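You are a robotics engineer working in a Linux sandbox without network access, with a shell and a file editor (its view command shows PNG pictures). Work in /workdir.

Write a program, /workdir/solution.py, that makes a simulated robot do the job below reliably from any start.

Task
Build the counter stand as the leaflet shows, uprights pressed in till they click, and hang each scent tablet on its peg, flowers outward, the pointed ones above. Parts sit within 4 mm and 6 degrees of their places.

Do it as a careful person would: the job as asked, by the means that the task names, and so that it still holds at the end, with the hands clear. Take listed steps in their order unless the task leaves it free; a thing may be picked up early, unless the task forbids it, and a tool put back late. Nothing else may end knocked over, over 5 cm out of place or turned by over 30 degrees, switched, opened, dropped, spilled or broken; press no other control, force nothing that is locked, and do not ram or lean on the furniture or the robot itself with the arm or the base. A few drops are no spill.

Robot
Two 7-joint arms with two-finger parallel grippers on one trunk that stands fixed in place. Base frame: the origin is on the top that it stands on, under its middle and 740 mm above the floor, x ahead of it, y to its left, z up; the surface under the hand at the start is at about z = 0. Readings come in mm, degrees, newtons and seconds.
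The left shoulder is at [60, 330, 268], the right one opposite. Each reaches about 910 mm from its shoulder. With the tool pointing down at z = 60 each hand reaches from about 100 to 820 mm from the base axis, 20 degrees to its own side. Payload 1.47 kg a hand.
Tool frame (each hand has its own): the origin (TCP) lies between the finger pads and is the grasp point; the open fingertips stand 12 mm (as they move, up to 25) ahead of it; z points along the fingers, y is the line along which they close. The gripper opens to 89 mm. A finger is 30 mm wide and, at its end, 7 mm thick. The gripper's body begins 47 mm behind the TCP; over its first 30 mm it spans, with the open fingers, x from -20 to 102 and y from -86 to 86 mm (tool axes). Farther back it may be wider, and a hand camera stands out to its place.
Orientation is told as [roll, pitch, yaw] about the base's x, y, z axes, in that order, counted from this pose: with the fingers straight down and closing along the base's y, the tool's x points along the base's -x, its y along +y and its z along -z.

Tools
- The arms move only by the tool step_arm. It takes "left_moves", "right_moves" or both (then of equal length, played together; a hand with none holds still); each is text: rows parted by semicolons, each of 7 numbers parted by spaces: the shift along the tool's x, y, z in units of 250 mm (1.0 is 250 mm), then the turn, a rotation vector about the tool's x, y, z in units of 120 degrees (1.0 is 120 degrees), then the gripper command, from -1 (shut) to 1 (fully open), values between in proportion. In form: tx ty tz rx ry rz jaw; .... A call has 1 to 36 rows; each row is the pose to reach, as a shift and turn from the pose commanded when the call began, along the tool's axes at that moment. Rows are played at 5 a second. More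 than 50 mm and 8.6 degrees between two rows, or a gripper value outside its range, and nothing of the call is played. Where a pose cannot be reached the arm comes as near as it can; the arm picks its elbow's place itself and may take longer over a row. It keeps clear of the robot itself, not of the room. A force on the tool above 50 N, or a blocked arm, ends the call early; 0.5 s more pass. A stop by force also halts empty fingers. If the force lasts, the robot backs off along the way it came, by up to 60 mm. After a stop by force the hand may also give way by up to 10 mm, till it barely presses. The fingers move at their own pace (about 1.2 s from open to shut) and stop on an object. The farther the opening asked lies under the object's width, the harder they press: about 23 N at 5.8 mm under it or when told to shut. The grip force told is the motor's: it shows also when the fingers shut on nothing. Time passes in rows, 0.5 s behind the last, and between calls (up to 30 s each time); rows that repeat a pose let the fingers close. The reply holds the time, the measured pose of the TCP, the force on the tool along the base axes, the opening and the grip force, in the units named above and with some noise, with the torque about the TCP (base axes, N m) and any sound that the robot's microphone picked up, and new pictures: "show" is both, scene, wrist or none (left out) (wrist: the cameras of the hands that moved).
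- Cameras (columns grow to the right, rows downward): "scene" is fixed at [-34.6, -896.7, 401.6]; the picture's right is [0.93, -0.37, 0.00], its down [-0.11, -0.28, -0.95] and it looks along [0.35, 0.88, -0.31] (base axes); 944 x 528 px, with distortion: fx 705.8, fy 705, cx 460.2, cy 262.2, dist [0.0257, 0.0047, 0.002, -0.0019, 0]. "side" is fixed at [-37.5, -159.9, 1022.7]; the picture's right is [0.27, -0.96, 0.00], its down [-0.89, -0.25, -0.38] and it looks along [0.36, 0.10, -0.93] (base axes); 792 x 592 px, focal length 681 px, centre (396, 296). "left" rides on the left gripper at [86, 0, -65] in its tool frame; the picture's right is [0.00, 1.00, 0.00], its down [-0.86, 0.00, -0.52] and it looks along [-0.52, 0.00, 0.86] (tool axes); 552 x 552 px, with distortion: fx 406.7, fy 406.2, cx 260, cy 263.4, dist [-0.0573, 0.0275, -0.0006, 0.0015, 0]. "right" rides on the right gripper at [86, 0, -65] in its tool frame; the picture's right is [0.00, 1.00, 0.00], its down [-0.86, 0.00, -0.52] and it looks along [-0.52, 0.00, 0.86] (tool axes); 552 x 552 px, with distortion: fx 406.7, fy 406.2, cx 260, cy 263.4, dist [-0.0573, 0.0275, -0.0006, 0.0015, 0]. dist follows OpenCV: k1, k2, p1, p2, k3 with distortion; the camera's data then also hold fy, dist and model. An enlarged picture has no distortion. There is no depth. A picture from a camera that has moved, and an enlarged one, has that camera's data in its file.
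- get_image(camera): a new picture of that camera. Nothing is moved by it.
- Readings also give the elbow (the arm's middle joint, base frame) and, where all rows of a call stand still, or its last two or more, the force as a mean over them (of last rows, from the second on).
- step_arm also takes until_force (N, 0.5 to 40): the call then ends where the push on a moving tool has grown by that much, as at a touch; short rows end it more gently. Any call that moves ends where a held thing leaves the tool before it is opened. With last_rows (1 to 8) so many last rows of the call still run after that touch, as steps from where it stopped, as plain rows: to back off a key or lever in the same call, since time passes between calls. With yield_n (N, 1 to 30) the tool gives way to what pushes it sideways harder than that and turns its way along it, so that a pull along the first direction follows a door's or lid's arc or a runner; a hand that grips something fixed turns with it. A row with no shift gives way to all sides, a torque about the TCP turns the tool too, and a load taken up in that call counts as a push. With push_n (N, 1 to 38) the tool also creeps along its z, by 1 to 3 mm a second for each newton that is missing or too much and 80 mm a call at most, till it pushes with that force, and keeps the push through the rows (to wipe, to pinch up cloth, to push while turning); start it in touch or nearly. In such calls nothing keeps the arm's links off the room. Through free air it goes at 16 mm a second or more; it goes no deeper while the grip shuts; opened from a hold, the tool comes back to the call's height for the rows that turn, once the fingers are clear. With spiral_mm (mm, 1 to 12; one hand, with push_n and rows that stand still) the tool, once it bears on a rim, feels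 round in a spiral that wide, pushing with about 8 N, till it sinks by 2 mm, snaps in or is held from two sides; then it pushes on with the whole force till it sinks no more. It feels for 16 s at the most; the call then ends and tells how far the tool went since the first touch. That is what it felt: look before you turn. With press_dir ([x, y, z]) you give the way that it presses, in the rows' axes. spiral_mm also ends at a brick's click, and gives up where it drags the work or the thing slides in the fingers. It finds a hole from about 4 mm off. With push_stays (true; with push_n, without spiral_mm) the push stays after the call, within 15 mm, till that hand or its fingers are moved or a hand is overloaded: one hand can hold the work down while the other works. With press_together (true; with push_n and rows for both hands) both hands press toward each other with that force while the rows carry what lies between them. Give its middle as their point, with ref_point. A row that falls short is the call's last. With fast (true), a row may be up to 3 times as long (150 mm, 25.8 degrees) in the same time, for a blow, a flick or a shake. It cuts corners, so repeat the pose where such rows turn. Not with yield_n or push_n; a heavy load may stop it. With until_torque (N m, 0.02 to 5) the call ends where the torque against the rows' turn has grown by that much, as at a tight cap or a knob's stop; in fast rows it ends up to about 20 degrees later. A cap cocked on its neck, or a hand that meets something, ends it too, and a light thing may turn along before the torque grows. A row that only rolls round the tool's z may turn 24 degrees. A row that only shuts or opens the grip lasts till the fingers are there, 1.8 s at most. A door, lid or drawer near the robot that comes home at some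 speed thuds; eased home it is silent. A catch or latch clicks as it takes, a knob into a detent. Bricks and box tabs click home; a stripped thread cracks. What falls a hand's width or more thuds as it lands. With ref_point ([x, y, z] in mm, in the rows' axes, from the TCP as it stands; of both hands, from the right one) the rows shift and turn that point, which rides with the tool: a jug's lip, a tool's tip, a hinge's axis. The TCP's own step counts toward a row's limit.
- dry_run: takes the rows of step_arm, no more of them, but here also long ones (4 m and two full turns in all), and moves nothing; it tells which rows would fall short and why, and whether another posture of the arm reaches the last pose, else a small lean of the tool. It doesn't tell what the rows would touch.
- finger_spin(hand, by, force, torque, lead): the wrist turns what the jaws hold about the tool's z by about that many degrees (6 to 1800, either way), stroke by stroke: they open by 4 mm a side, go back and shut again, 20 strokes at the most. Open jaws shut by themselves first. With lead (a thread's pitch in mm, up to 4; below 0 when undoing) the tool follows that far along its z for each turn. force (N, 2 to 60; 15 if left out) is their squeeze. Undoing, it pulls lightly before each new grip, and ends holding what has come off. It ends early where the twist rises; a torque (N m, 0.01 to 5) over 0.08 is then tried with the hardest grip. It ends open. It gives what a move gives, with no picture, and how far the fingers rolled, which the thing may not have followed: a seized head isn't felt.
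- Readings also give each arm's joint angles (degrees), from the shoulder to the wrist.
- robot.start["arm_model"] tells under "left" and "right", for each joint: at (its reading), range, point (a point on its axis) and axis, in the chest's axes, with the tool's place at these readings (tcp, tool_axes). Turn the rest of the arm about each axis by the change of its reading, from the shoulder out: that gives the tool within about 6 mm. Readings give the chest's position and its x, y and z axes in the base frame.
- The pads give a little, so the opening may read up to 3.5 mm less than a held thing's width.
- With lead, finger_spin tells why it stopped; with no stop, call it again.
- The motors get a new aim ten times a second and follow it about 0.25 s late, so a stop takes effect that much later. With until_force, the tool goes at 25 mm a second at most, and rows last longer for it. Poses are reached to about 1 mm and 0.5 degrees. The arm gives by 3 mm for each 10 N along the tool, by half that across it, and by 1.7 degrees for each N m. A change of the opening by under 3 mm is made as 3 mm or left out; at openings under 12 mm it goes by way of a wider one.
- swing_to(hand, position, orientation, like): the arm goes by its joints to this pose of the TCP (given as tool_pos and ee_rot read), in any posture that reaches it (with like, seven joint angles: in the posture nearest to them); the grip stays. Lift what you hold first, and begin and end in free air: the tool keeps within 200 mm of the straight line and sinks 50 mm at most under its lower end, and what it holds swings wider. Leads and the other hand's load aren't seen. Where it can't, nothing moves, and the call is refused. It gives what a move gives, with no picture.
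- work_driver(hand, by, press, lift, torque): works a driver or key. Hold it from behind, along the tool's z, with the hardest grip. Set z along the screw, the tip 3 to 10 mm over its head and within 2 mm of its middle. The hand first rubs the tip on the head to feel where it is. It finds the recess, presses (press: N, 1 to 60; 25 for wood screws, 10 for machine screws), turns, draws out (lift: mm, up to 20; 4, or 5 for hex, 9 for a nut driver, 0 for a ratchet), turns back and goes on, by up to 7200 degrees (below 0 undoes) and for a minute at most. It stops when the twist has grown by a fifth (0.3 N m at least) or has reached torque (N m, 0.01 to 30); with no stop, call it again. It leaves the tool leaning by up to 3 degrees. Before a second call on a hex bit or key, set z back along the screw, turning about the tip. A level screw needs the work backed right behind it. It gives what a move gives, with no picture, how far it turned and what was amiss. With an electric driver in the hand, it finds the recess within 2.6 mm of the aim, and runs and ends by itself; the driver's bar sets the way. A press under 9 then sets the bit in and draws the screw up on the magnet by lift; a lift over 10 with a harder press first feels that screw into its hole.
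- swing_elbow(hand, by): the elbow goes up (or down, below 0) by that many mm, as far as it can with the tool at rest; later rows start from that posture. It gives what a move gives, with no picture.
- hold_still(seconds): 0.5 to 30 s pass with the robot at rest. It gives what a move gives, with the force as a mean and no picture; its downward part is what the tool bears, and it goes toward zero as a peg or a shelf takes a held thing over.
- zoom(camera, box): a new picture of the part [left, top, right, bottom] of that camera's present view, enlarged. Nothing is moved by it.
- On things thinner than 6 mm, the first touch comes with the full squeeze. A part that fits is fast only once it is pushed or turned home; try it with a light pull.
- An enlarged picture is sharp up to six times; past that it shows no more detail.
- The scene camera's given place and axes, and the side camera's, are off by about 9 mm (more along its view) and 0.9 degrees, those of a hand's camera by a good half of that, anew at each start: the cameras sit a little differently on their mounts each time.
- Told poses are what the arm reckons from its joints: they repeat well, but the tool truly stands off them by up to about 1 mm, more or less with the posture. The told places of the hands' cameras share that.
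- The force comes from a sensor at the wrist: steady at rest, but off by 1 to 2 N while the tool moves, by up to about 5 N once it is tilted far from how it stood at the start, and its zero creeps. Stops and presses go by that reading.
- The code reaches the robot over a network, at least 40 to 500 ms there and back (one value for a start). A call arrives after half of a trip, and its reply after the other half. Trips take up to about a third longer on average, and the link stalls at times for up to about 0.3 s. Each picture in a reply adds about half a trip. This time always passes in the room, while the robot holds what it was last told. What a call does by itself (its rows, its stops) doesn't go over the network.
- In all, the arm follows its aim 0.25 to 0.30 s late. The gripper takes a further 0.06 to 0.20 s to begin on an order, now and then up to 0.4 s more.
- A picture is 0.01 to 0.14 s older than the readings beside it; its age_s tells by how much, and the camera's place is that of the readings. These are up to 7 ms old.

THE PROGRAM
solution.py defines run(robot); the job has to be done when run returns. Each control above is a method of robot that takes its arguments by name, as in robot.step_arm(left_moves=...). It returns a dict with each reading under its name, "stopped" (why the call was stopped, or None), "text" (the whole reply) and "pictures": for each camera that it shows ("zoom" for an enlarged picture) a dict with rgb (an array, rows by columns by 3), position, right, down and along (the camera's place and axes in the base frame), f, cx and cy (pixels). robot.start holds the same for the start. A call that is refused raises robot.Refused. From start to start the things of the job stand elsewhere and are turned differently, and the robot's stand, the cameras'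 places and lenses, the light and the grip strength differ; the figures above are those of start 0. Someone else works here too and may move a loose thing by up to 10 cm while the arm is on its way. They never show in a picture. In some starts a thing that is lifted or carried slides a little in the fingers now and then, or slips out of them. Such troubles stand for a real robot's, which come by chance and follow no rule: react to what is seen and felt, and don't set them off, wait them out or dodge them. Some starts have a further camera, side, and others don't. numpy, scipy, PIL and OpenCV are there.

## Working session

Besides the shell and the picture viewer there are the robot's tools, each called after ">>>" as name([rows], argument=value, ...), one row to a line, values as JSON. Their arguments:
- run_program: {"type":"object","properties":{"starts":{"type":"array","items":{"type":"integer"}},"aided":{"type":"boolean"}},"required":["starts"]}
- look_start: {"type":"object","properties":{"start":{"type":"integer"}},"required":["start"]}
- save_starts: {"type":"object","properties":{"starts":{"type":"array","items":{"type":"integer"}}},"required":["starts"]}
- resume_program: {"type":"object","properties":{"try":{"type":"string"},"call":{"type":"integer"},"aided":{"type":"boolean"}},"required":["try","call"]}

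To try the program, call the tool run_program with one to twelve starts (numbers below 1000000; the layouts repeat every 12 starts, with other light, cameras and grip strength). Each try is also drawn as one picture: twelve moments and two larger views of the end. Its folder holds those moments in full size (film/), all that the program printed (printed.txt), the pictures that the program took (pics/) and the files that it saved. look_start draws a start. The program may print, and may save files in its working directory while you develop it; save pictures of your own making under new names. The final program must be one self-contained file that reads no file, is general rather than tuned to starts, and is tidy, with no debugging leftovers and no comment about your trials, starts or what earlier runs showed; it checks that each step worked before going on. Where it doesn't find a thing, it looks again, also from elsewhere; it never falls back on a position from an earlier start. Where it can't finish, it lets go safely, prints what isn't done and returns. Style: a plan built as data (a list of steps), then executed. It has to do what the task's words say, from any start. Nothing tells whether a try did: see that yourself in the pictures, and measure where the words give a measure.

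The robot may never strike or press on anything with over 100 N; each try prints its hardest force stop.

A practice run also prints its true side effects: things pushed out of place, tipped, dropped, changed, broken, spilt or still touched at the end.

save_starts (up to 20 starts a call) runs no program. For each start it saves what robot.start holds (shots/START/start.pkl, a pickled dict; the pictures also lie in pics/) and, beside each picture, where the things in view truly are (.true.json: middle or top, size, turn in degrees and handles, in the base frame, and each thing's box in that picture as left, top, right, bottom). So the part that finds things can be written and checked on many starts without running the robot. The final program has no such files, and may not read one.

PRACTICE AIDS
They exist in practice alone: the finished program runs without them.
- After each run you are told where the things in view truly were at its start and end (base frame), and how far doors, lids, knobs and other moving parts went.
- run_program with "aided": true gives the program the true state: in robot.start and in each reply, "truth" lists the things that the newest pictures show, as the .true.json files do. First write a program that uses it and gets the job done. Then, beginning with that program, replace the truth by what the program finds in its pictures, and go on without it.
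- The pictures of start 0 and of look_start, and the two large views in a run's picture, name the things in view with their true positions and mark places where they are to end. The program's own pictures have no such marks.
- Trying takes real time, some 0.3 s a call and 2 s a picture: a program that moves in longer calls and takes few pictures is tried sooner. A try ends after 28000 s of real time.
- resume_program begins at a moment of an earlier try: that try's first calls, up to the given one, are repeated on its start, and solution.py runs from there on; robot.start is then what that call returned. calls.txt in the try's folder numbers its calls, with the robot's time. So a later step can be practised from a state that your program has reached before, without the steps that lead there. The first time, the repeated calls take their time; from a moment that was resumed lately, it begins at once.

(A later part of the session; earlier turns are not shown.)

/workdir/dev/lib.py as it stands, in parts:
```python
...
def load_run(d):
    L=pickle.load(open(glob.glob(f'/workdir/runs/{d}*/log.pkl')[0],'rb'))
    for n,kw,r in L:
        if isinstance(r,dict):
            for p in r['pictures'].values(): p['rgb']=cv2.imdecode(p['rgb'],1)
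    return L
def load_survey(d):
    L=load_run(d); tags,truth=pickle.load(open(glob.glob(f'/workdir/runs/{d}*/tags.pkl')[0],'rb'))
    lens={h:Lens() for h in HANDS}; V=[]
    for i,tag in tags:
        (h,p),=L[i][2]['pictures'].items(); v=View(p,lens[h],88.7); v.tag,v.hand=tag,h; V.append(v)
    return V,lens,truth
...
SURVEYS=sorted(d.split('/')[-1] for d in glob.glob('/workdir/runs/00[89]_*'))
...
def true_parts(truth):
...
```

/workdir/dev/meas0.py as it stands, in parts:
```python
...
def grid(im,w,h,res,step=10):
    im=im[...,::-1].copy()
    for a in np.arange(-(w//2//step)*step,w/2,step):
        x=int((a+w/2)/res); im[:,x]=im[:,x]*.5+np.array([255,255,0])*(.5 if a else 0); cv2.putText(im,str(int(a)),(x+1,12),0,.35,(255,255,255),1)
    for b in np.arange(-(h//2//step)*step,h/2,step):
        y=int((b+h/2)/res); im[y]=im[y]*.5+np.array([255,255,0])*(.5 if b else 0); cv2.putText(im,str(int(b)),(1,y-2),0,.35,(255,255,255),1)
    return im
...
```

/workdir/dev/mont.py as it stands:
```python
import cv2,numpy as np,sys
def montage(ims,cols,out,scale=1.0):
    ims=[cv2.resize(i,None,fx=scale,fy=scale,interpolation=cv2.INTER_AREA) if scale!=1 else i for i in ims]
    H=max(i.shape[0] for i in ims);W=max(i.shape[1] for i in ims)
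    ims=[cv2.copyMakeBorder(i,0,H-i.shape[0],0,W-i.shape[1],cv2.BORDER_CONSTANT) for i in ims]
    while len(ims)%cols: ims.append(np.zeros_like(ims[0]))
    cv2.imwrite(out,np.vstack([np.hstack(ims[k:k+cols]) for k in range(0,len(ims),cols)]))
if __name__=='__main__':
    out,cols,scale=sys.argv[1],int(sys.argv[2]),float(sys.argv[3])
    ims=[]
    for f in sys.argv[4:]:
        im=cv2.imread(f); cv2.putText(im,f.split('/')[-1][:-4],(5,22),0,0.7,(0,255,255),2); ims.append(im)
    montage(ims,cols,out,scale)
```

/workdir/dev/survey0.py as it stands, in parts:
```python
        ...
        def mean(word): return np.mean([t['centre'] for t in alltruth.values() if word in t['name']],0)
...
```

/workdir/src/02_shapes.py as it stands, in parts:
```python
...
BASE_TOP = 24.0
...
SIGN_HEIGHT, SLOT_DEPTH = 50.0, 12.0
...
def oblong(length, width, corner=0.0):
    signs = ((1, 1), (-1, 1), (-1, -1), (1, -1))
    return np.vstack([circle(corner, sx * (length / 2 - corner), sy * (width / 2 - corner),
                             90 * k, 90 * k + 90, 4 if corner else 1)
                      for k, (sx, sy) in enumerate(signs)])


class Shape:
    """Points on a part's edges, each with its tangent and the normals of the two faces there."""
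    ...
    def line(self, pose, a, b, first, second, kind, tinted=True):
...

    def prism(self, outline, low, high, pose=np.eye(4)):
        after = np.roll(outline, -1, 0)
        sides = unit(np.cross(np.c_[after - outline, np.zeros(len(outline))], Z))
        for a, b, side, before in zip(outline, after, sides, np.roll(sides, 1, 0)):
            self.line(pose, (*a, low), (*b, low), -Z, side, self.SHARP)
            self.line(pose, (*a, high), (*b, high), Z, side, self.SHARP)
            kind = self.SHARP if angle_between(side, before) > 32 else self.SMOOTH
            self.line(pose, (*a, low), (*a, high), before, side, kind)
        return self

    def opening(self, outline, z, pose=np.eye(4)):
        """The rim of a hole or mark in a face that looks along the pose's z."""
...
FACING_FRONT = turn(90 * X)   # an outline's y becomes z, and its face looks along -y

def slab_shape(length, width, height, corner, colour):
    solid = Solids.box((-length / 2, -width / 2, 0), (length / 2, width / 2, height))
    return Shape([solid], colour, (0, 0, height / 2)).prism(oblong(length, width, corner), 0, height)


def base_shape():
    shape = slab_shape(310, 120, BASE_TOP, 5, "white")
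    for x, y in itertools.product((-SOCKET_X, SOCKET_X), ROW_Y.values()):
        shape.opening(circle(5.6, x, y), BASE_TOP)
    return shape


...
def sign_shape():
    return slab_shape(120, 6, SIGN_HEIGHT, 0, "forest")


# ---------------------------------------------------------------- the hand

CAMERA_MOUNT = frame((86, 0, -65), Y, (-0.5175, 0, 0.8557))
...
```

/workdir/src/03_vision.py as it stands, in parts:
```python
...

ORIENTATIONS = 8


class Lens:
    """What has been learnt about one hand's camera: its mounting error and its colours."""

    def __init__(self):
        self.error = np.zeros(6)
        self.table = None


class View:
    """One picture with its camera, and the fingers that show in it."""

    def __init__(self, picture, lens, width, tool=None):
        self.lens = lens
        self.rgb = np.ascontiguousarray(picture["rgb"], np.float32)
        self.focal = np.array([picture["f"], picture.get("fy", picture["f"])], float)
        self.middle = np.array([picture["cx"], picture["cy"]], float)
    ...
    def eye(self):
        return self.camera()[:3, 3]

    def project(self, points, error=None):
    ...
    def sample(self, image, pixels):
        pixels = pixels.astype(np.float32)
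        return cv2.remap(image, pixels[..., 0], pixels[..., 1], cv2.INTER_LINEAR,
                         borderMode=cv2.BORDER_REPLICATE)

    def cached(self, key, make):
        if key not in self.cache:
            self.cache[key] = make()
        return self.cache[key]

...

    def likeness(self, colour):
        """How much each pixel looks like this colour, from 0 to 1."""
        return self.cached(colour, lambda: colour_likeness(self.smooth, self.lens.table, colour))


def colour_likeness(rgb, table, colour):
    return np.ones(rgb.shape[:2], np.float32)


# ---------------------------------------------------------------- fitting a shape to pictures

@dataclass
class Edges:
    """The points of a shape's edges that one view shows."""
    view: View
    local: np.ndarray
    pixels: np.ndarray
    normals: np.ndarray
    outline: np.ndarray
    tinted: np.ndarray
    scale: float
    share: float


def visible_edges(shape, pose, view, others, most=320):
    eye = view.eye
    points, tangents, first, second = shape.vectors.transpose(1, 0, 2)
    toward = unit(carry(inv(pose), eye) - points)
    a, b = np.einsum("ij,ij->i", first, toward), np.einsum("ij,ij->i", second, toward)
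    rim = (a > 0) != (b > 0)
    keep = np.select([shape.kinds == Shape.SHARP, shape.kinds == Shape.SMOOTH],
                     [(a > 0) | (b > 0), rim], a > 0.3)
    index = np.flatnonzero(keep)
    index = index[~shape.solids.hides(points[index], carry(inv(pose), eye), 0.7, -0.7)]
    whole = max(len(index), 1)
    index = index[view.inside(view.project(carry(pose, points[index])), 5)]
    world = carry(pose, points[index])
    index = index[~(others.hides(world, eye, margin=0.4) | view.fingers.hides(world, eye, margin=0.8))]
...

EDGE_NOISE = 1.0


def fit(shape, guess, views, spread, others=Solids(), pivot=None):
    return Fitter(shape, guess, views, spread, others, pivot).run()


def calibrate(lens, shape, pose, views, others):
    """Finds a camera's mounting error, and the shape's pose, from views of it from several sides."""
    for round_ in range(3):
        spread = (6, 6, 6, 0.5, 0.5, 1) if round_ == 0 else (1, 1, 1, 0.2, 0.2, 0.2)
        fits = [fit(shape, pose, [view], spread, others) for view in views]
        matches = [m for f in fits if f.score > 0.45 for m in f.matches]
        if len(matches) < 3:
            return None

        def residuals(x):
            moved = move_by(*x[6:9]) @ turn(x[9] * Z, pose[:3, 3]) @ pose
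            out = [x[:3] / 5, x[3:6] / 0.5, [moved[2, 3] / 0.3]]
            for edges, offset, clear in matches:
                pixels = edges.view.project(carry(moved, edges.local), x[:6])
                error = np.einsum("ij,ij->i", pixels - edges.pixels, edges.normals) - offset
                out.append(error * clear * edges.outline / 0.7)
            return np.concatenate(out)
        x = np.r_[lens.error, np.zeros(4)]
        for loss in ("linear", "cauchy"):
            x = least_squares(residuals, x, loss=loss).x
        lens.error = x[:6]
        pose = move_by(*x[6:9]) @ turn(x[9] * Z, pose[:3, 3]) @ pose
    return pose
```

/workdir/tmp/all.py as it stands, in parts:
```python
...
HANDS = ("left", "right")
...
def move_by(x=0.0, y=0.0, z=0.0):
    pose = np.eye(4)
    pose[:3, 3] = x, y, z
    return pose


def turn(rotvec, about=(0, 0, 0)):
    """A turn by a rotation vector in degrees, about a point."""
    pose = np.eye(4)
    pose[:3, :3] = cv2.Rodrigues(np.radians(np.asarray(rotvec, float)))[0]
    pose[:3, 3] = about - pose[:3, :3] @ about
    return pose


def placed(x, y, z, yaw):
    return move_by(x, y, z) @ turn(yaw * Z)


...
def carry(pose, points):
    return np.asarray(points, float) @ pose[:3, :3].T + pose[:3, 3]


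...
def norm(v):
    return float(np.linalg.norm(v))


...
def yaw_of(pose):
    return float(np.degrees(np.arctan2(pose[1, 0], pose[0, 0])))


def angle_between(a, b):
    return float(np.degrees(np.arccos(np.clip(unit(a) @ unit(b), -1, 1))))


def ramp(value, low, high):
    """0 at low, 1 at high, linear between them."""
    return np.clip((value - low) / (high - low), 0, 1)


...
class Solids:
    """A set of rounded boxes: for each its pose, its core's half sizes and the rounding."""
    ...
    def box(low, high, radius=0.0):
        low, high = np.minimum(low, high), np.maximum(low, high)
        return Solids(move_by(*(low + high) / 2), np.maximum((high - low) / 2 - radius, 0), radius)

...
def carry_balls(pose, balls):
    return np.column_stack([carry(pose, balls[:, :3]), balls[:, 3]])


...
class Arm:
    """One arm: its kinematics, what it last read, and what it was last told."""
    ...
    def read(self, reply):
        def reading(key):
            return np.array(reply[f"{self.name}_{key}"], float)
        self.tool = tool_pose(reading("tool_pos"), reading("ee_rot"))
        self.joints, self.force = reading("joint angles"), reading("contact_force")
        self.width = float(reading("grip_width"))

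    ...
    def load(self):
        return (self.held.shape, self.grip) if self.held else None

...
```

```bash
cd /workdir; python3 - <<'E'
s=open('src/03_vision.py').read()
s=s.replace('''ORIENTATIONS = 8

''','''ORIENTATIONS = 8
EDGE_NOISE = 1.0

# Each colour as lit and as shaded, and how far it may stray: the logarithms of red over
# green, green over blue and brightness, all relative to the wooden top.
COLOURS = {
    "wood": ((-0.01, -0.06, 0.3), (0.05, 0.06, -0.4), 0.07),
    "white": ((-0.19, -0.36, 0.65), (-0.17, -0.32, 0.05), 0.08),
    "brown": ((0.05, -0.18, -0.65), (0.2, 0.08, -1.25), 0.11),
    "forest": ((-0.38, -0.3, -0.3), (-0.17, -0.06, -0.8), 0.11),
    "yellow": ((-0.12, 0.42, 0.3), (0.0, 0.72, -0.6), 0.15),
    "green": ((-0.56, 0.06, 0.15), (-0.34, 0.18, -0.7), 0.13),
    "blue": ((-0.62, -0.61, 0.25), (-0.36, -0.49, -0.5), 0.12),
    "purple": ((0.0, -0.77, 0.3), (0.04, -0.65, -0.5), 0.12),
    "pink": ((0.29, -0.51, 0.3), (0.34, -0.35, -0.6), 0.13),
}

''')
a=s.index("    def likeness(self, colour):"); b=s.index("# ---------------------------------------------------------------- fitting")
s=s[:a]+'''    def likeness(self, colour):
        """How much each pixel looks like this colour, from 0 to 1."""
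        def make():
            log = np.log((self.smooth + 4) / (self.lens.table + 4))
            mix = np.array([[1, 0, 1 / 3], [-1, 1, 1 / 3], [0, -1, 1 / 3]]) * (1, 1, 0.25)
            tones, strays = log @ mix.astype(np.float32), {}
            for name, (lit, shaded, tolerance) in COLOURS.items():
                lit, shaded = (np.float32((1, 1, 0.25)) * np.float32(end) for end in (lit, shaded))
                along = np.clip((tones - lit) @ (shaded - lit) / norm(shaded - lit) ** 2, 0, 1)
                off = tones - lit - along[..., None] * (shaded - lit)
                strays[name] = np.sqrt(np.einsum("ijk,ijk->ij", off, off)) / tolerance
            least = np.min(list(strays.values()), 0)
            return {name: np.uint8(255 * ramp(stray, 1.9, 0.9) * ramp(stray - least, 0.5, 0))
                    for name, stray in strays.items()}
        return self.cached("likeness", make)[colour] / np.float32(255)

    def unmasked(self):
        """1 where the picture shows the room, 0 on the fingers."""
        def make():
            mask = np.ones(self.rgb.shape[:2], np.float32)
            corners = np.array(list(itertools.product((-1, 1), repeat=3)))
            for pose, half, radius in zip(self.fingers.poses, self.fingers.halves, self.fingers.radii):
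                hull = cv2.convexHull(np.int32(self.project(carry(pose, corners * (half + radius + 2)))))
                cv2.fillConvexPoly(mask, hull, 0)
            return mask
        return self.cached("unmasked", make)


def table_colour(views):
    """The wooden top's colour in these views: the middle one of their warm pixels."""
    pixels = np.vstack([view.smooth[:340:5, ::5].reshape(-1, 3) for view in views])
    warmth = np.log((pixels[:, 0] + 4) / (pixels[:, 2] + 4))
    usual = np.percentile(warmth, 65)
    return np.median(pixels[np.abs(warmth - usual) < 0.1], 0)


'''+s[b:]
s=s.replace('''

EDGE_NOISE = 1.0


def fit(''','''

def fit(''')
a=s.index("def calibrate(")
s=s[:a]+'''def calibrate(lens, shape, pose, views, others):
    """Finds a camera's mounting error, and the shape's pose, from views of it from several sides."""
    for spread in ((7, 7, 7, 0.4, 0.4, 1), (2, 2, 2, 0.3, 0.3, 0.4), (1, 1, 1, 0.2, 0.2, 0.2)):
        fits = [fit(shape, pose, [view], spread, others) for view in views]
        matches = [match for found in fits if found.score > 0.6 for match in found.matches]
        if len(matches) < 4:
            return None

        def moved(x):
            return move_by(*x[6:9]) @ turn(x[9] * Z, pose[:3, 3]) @ pose

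        def residuals(x):
            out = [x[:6] / (3.5, 3.5, 8, 0.3, 0.3, 0.3), [moved(x)[2, 3] / 0.5]]
            for edges, offset, clear in matches:
                pixels = edges.view.project(carry(moved(x), edges.local), x[:6])
                error = np.einsum("ij,ij->i", pixels - edges.pixels, edges.normals) - offset
                out.append(error * clear / EDGE_NOISE)
            return np.concatenate(out)
        x = np.r_[lens.error, np.zeros(4)]
        for loss in ("linear", "cauchy"):
            x = least_squares(residuals, x, loss=loss).x
        lens.error, pose = x[:6], moved(x)
    return pose
'''
open('src/03_vision.py','w').write(s)

s=open('src/02_shapes.py').read()
s=s.replace('''    def prism(self, outline, low, high, pose=np.eye(4)):
''','''    def prism(self, outline, low, high, pose=np.eye(4), top_only=False):
''').replace('''            self.line(pose, (*a, low), (*b, low), -Z, side, self.SHARP)
            self.line(pose, (*a, high), (*b, high), Z, side, self.SHARP)
            kind = self.SHARP if angle_between(side, before) > 32 else self.SMOOTH
            self.line(pose, (*a, low), (*a, high), before, side, kind)
''','''            self.line(pose, (*a, high), (*b, high), Z, side, self.SHARP)
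            if not top_only:
                self.line(pose, (*a, low), (*b, low), -Z, side, self.SHARP)
                kind = self.SHARP if angle_between(side, before) > 32 else self.SMOOTH
                self.line(pose, (*a, low), (*a, high), before, side, kind)
''').replace('''def slab_shape(length, width, height, corner, colour):
    solid = Solids.box((-length / 2, -width / 2, 0), (length / 2, width / 2, height))
    return Shape([solid], colour, (0, 0, height / 2)).prism(oblong(length, width, corner), 0, height)
''','''def slab_shape(length, width, height, corner, colour, top_only=False):
    solid = Solids.box((-length / 2, -width / 2, 0), (length / 2, width / 2, height))
    shape = Shape([solid], colour, (0, 0, height / 2))
    return shape.prism(oblong(length, width, corner), 0, height, top_only=top_only)
''').replace('''slab_shape(310, 120, BASE_TOP, 5, "white")''','''slab_shape(310, 120, BASE_TOP, 5, "white", top_only=True)''')
s=s.replace('''# ---------------------------------------------------------------- the hand
''','''def leaflet_shape():
    lean = move_by(0, 0, 4) @ turn(-30 * X)
    board = Solids.box((-210, 0, 0), (210, 30, 300)).at(lean)
    shape = Shape([board], "white", carry(lean, 150 * Z))
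    return shape.prism(oblong(420, 300) + (0, 150), -2, 0, lean @ FACING_FRONT, top_only=True)


# ---------------------------------------------------------------- the hand
''').replace('''    return slab_shape(120, 6, SIGN_HEIGHT, 0, "forest")


def''','''    return slab_shape(120, 6, SIGN_HEIGHT, 0, "forest")


def''')
open('src/02_shapes.py','w').write(s)
E
cat > src/04_search.py <<'E'


# ---------------------------------------------------------------- searching the table

class Atlas:
    """Several views laid over one another, on level planes above a part of the table."""
    CELL = 3.0

    def __init__(self, views, low, high):
        self.views, self.low = views, np.array(low, float)
        axes = (np.arange(a, b, self.CELL) for a, b in zip(low, high))
        self.grid = np.dstack(np.meshgrid(*axes, indexing="ij"))
        self.levels = {}

    def level(self, z):
        """At this height: each colour's mean likeness, and the edges as doubled-angle vectors."""
        if z not in self.levels:
            points = np.dstack([self.grid, np.full(self.grid.shape[:2], z)])
            sums, count = dict.fromkeys([*COLOURS, "edges"], 0), 0.6
            for view in (view for view in self.views if view.eye[2] > z + 60):
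                pixels = view.project(points)
                seen = view.sample(view.unmasked(), pixels) * view.inside(pixels)
                flat = view.sample(view.smooth, pixels)
                slope = cv2.Sobel(flat, cv2.CV_32F, 0, 1) + 1j * cv2.Sobel(flat, cv2.CV_32F, 1, 0)
                edges = (slope ** 2).sum(-1) / (8 * flat.mean(-1) + 480) ** 2
                sums["edges"] += seen * edges / (np.abs(edges) + 0.03 ** 2)
                for name in COLOURS:
                    sums[name] += seen * view.sample(view.likeness(name), pixels)
                count = count + seen
            self.levels[z] = {name: total / count * np.ones(points.shape[:2], np.float32)
                              for name, total in sums.items()}
        return self.levels[z]

    def template(self, shape, rest):
        """What to expect of the shape at rest: (x, y, height, map, weight) for each probe."""
        def some(rows, count):
            return rows[np.linspace(0, len(rows) - 1, min(count, len(rows))).astype(int)]
        probes = []
        balls = carry_balls(rest, shape.balls[shape.balls[:, 3] > 0.9 * shape.balls[:, 3].max()])
        if shape.colour:
            low, high = balls[:, :3].min(0), balls[:, :3].max(0)
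            ring = oblong(*(high - low)[:2] + 2 * balls[0, 3] + 16) + (low + high)[:2] / 2
            ring = np.linspace(ring, np.roll(ring, 1, 0), 4, endpoint=False).reshape(-1, 2)
            inside = some(balls[np.random.default_rng(0).permutation(len(balls))], 24)
            probes += [(x, y, 20 * round(z / 20) or 6, shape.colour, 1 / len(inside)) for x, y, z, _ in inside]
            probes += [(x, y, 20 * round((low + high)[2] / 40) or 6, shape.colour, -0.6 / 16) for x, y in ring]
        points = carry(rest, shape.vectors[:, 0])
        tangents, first, second = (shape.vectors[:, 1:] @ rest[:3, :3].T).transpose(1, 0, 2)
        upper = (np.abs(tangents[:, 2]) < 0.05) & (np.maximum(first[:, 2], second[:, 2]) > 0.45)
        upper = some(np.flatnonzero(upper & (shape.kinds != Shape.SMOOTH)), 60)
        if len(upper) == 60:
            probes += [(x, y, 4 * round(z / 4), "edges", -complex(tx, -ty) ** 2 / 60)
                       for (x, y, z), (tx, ty, _) in zip(points[upper], tangents[upper])]
        return probes

    def scan(self, shape, rest, count, turns=180):
        """The likeliest poses of the shape, as it rests, at any place and turn."""
        probes = self.template(shape, rest)
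        reach = max(np.hypot(x, y) for x, y, *_ in probes)
        pad, (rows, columns) = int(reach / self.CELL) + 2, self.grid.shape[:2]
        maps = {(z, name): np.pad(self.level(z)[name], pad) for _, _, z, name, _ in probes}
        yaws = np.linspace(0, turns, int(np.radians(turns) * reach / 5) + 1, endpoint=False)
        best, best_yaw = np.full((rows, columns), -9.0), np.zeros((rows, columns))
        for yaw in yaws:
            spin, total = np.exp(1j * np.radians(yaw)), np.zeros((rows, columns), np.float32)
            for x, y, z, name, weight in probes:
                at = complex(x, y) * spin / self.CELL
                i, j = pad + round(at.real), pad + round(at.imag)
                values = maps[z, name][i:i + rows, j:j + columns]
                total += (values * complex(weight / spin ** 2)).real if name == "edges" else values * weight
            best_yaw[total > best], best = yaw, np.maximum(best, total)
        for _ in range(count):
            i, j = np.unravel_index(best.argmax(), best.shape)
            if best[i, j] > 0.12:
                yield placed(*self.grid[i, j], 0, best_yaw[i, j]) @ rest, best[i, j]
            best[max(i - 8, 0):i + 9, max(j - 8, 0):j + 9] = -9


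def best_views(shape, pose, views, others, count):
    """The views that show the most of the shape, from different sides."""
    seen = [visible_edges(shape, pose, view, others) for view in views]
    worth = {edges.view: edges.share ** 2 * edges.scale for edges in seen if len(edges.pixels) >= 8}
    centre, chosen = carry(pose, shape.centre), []
    while worth and len(chosen) < count:
        chosen.append(max(worth, key=worth.get))
        del worth[chosen[-1]]
        for view in worth:
            worth[view] *= 0.4 + 0.6 * ramp(angle_between(view.eye - centre, chosen[-1].eye - centre), 0, 30)
    return chosen
E
cat > dev/t10.py <<'E'
from lib import *
E=pickle.load(open('tmp/lenses.pkl','rb'))
for d in [SURVEYS[int(a)] for a in sys.argv[1:]]:
    V,lens,truth=load_survey(d); P=true_parts(truth); t=time.time()
    for h in HANDS: lens[h].table=table_colour([v for v in V if v.hand==h and v.tag=='survey'])
    A=Atlas([v for v in V if v.hand=='left' and v.tag=='survey'],(60,-620),(720,520))
    def show(n,sh,rest,count,turns=180):
        t=time.time(); s=''
        for p,sc in A.scan(sh,rest,count,turns):
            dd=min([(norm(p[:2,3]-q[:2,3]),(yaw_of(p)-yaw_of(q)+90)%180-90) for m,_,q in P if m==n] or [(999,0)])
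            s+=' | %.2f '%sc+('OK %.0fmm %.0fd'%dd if dd[0]<12 else '%s %.0f'%(p[:2,3].round(),yaw_of(p)))
        print('  ',n,'%.1fs'%(time.time()-t),s)
    print(d); show('base',base_shape(),np.eye(4),2)
    for h in HANDS: lens[h].error=E[d,h]
    A=Atlas([v for v in V if v.tag in('survey','calib')],(60,-620),(720,520))
    show('leaflet',leaflet_shape(),np.eye(4),2,360)
    done=set()
    for n,sh,p in P:
        if n in done or n=='base' or 'pointed' in n and 'purple' not in n: continue
        done.add(n); show(n,sh,move_by(0,0,p[2,3]),5 if n in('short','tall') else 3)
E
python3 dev/t10.py 0 1
```

```text
008_start15
   base 1.0s  | 1.42 OK 3mm 0d | 1.08 [417.   7.] 84
   leaflet 6.0s  | 1.08 [ 522. -326.] -87 | 1.07 [ 522. -287.] -87
   yellow arched 0.3s  | 0.81 [ 366. -284.] 81 | 0.79 OK 1mm 6d | 0.40 [ 252. -284.] 72
   purple pointed 0.0s  | 0.77 OK 1mm 6d | 0.41 [ 234. -350.] 72 | 0.21 [ 249. -296.] 81
   green arched 0.0s  | 0.81 OK 7mm 6d | 0.81 [ 396. -362.] 81 | 0.48 [ 288. -359.] 81
   pink arched 0.0s  | 0.82 [ 312. -266.] 81 | 0.79 OK 6mm 6d | 0.41 [ 342. -374.] 81
   blue arched 0.0s  | 0.73 OK 5mm 6d | 0.44 [ 414. -323.] 117 | 0.34 [ 150. -620.] 0
   sign 0.8s  | 1.33 OK 0mm 1d | 1.13 [276. 250.] 90 | 0.98 [273. 304.] 98
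   plain 0.6s  | 0.75 OK 3mm 1d | 0.70 [543. 169.] 102 | 0.63 [249.  13.] 61
   slotted 0.5s  | 1.57 OK 0mm -1d | 1.22 [549. 139.] 101 | 1.15 [537. 205.] 101
   short 0.0s  | 0.83 OK 3mm -21d | 0.81 [417. 214.] 156 | 0.78 [423. 271.] 84 | 0.77 OK 3mm -9d | 0.48 [69. -5.] 12
   tall 0.3s  | 0.78 OK 2mm 87d | 0.75 OK 5mm 3d | 0.56 [369. 226.] 156 | 0.52 [378. 277.] 156 | 0.35 [111. 391.] 0
009_start12
   base 0.9s  | 1.11 OK 6mm 1d | 0.90 [345. -47.] 92
   leaflet 5.6s  | 1.10 [ 459. -338.] -88 | 1.10 [ 456. -272.] -88
   yellow arched 0.3s  | 0.84 [ 279. -320.] 81 | 0.76 OK 4mm 0d | 0.41 [ 279. -347.] 126
   purple pointed 0.0s  | 0.75 OK 4mm 0d | 0.40 [219. 514.] 0 | 0.33 [ 165. -350.] 81
   green arched 0.0s  | 0.78 [ 318. -398.] 90 | 0.77 OK 1mm 0d | 0.48 [ 207. -407.] 72
   pink arched 0.0s  | 0.83 OK 3mm 0d | 0.82 [ 225. -311.] 81 | 0.51 [ 261. -413.] 81
   blue arched 0.0s  | 0.84 OK 2mm 0d | 0.46 [ 330. -359.] 90 | 0.43 [ 330. -305.] 99
   sign 0.8s  | 1.18 OK 1mm -3d | 0.95 [201. 202.] 65 | 0.85 [222. 256.] 74
   plain 0.6s  | 0.77 [537. 100.] 102 | 0.71 OK 1mm -0d | 0.63 [531. 127.] 102
   slotted 0.5s  | 1.70 OK 3mm -1d | 1.27 [540.  76.] 101 | 1.20 [531. 130.] 101
   short 0.0s  | 0.82 OK 7mm -87d | 0.81 OK 3mm 69d | 0.79 [384. 205.] 48 | 0.77 [387. 262.] 60 | 0.51 [ 276. -383.] 96
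   tall 0.3s  | 0.78 OK 7mm -39d | 0.76 OK 3mm 45d | 0.57 [339. 268.] 60 | 0.54 [336. 205.] 96 | 0.51 [333. 235.] 96
```

```bash
cd /workdir; grep -n "until_force" -A1 runs/005_start0/printed.txt | grep -v "^--" | sed -E 's/ q \[[^]]*\]//; s/err (\[[^]]*\]) \[[^]]*\]/err \1/' | cut -c1-230 | head -44
```

```text
25:l 40.1 pos [ 403.2 -208.8  163.4] err [ 0.  -0.2 11.4] F [-0.1, -0.4, 0.5] w 15.9 stopped in row 7 (left hand): the force on the tool changed by as much as was asked; the commanded pose now lies on the row's line, as far along 
26:l 44.0 pos [ 403.1 -209.9  161.9] err [-0.1 -1.1 12.5] F [-4.1, 6.1, 16.9] w 15.9 None snap {'until_force': 28}
27-heard: snap
37:l 64.5 pos [389.2  67.2 162.8] err [ 0.5  0.2 10.8] F [0.0, 0.0, 0.4] w 15.9 stopped in row 7 (left hand): the force on the tool changed by as much as was asked; the commanded pose now lies on the row's line, as far along as th
38:l 68.3 pos [390.7  65.7 159.3] err [ 1.5 -1.5 10.5] F [-5.3, 4.3, 20.0] w 15.9 None snap {'until_force': 28}
39-heard: snap
52:l 96.6 pos [ 348.9 -211.8   79.2] err [-0.3 -0.4 11.2] F [-0.2, -0.1, 0.8] w 15.9 stopped in row 7 (left hand): the force on the tool changed by as much as was asked; the commanded pose now lies on the row's line, as far along 
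53:l 100.5 pos [ 349.8 -212.    77.1] err [ 0.9 -0.2 11.9] F [-4.1, 9.7, 19.6] w 15.9 None snap {'until_force': 28}
54-heard: snap
68:l 132.8 pos [335.2  64.5  79. ] err [ 0.4  0.3 11. ] F [0.3, 0.1, 0.5] w 15.9 stopped in row 7 (left hand): the force on the tool changed by as much as was asked; the commanded pose now lies on the row's line, as far along as t
69:l 136.9 pos [336.4  64.2  75.2] err [ 1.2 -0.3 10.2] F [-1.3, 1.1, 1.0] w 15.9 stopped in row 15 (left hand): the force on the tool changed by as much as was asked; the commanded pose now lies on the row's line, as far along as
70-stopped in row 15 (left hand): the force on the tool changed by as much as was asked; the commanded pose now lies on the row's line, as far along as the tool got
80:l 160.7 pos [342.2 -73.6 145.1] err [ 0.2  0.  21.1] F [-0.5, 1.0, -0.6] w 18.0 stopped in row 7 (left hand): the force on the tool changed by as much as was asked; the commanded pose now lies on the row's line, as far along as
81-l 162.4 pos [342.2 -74.1 145.5] err [ 0.  -0.5  0.4] F [-0.3, 0.0, 0.1] w 36.5 None  
89:l 182.8 pos [395.6 -71.6 216.3] err [-0.3 -0.8  8.3] F [-0.3, -0.2, 0.5] w 18.0 stopped in row 12 (left hand): the force on the tool changed by as much as was asked; the commanded pose now lies on the row's line, as far along a
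90-l 184.5 pos [395.6 -71.6 216.2] err [ 0.   0.  -0.1] F [-0.5, -0.2, -0.1] w 36.5 None  
100:r 208.4 pos [ 318.9 -104.9  106.5] err [ 0.3 -0.  -0.5] F [0.2, -0.4, -0.1] w 41.5 None  {'until_force': 3}
101:r 210.3 pos [ 318.7 -104.8  104.3] err [0.1 0.1 0.3] F [0.2, -0.3, -0.1] w 41.5 None  {'until_force': 2}
102-r 211.9 pos [ 318.8 -104.8  104.3] err [0.2 0.1 0.3] F [0.1, -0.3, 0.1] w 47.6 None  
```

```bash
cd /workdir; cat > dev/t11.py <<'E'
from lib import *
L=load_run('009_start18'); a=Arm('left',L[0][2])
for i in (21,22,23,24,25):
    n,kw,r=L[i]; print(i,n,{k:np.round(v) if not isinstance(v,str) else v for k,v in kw.items()}, r if isinstance(r,str) else r.get('left_joint angles'))
print(L[21][2].get('right_joint angles'),L[21][2].get('right_tool_pos'))
for d in SURVEYS[:4]:
    L=load_run(d); t=0; q={h:L[0][2][h+'_joint angles'] for h in HANDS}; s=''
    for n,kw,r in L[1:]:
        if isinstance(r,dict) and 'time_s' in r:
            if n=='swing_to': s+=' %d:%.1f'%(np.abs(np.array(q[kw['hand']])-kw['like']).max(),r['time_s']-t)
            t=r['time_s']; q={h:r[h+'_joint angles'] for h in HANDS}
    print(s)
E
python3 dev/t11.py
```

```text
21 swing_to {'hand': 'left', 'position': array([ 324., -149.,  312.]), 'orientation': array([-0., 13., 90.]), 'like': array([ 59.,   4.,  -0., 102.,   8.,  63., -34.])} [57.5, 4.3, 1.2, 101.4, 7.3, 63.4, -33.8]
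22 get_image {'camera': 'left'} None
23 swing_to {'hand': 'left', 'position': array([ 246., -201.,  294.]), 'orientation': array([ 0., -5., 40.]), 'like': array([ 73.,  19.,  -0.,  82.,  -5.,  81., -67.])} it found no way there; nothing moved
24 swing_to {'hand': 'left', 'position': array([363., 148., 364.]), 'orientation': array([0., 0., 0.]), 'like': array([  31.,  -24.,    0.,  118.,    0.,   86., -149.])} [32.2, -23.6, -0.9, 117.7, -0.1, 85.9, -148.8]
25 get_image {'camera': 'left'} None
[-66.7, -22.1, -1.2, 110.5, -0.5, 91.5, 112.1] [191.2, -659.8, 400.0]
 42:2.1 43:2.7 35:1.9 21:2.0 25:2.9 38:3.2 48:2.6 110:3.9 178:4.6 65:3.1 18:1.4 86:3.4 129:3.6 34:2.5 46:2.0 31:2.4 70:3.2 274:7.0 69:3.3 210:5.2 127:4.2 50:2.7 50:2.2 36:2.5 64:3.2 24:2.2 23:2.9 24:2.9 52:2.9 30:2.4 16:2.0 26:1.8 188:5.4 26:1.6 33:2.4 51:3.0 36:2.4 8:1.4 69:3.2 60:3.8 83:3.4 145:4.0
 47:2.2 48:2.0 36:1.8 21:2.0 25:2.2 38:2.3 37:2.4 286:7.4 50:2.8 33:1.7 35:2.4 204:5.1 42:2.5 21:2.3 29:3.0 63:3.2 272:7.0 278:7.2 133:4.3 38:3.2 36:2.5 64:2.4 24:2.1 24:2.8 24:2.9 55:2.8 23:2.1 40:2.5 54:2.2 137:4.5 80:2.6 29:1.6 32:2.3 31:2.5 28:3.0 58:3.0 71:3.1 224:6.1
 53:2.1 54:2.7 27:1.4 20:1.6 16:1.6 311:7.2 66:2.6 289:6.9 32:1.9 186:4.9 39:2.0 34:2.0 65:2.5 278:6.6 43:2.2 66:2.7 108:3.0 30:1.7 30:1.5 95:3.6 24:1.6 23:2.4 24:2.5 72:2.6 30:1.8 32:1.9 123:3.6 323:7.5 304:7.2 24:2.6 38:2.7 113:3.5
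 46:2.6 47:1.7 38:1.6 21:1.4 25:1.3 38:1.7 41:1.9 298:6.8 35:1.9 16:1.1 57:2.4 162:4.0 30:1.6 34:1.5 27:1.6 71:2.5 274:6.4 275:6.5 130:3.6 35:2.4 36:2.3 64:2.1 24:2.2 23:2.2 24:1.5 58:2.1 25:2.3 22:2.3 17:2.0 17:2.0 214:5.0 31:1.7 78:2.6 60:2.3 7:1.3 226:5.1
```

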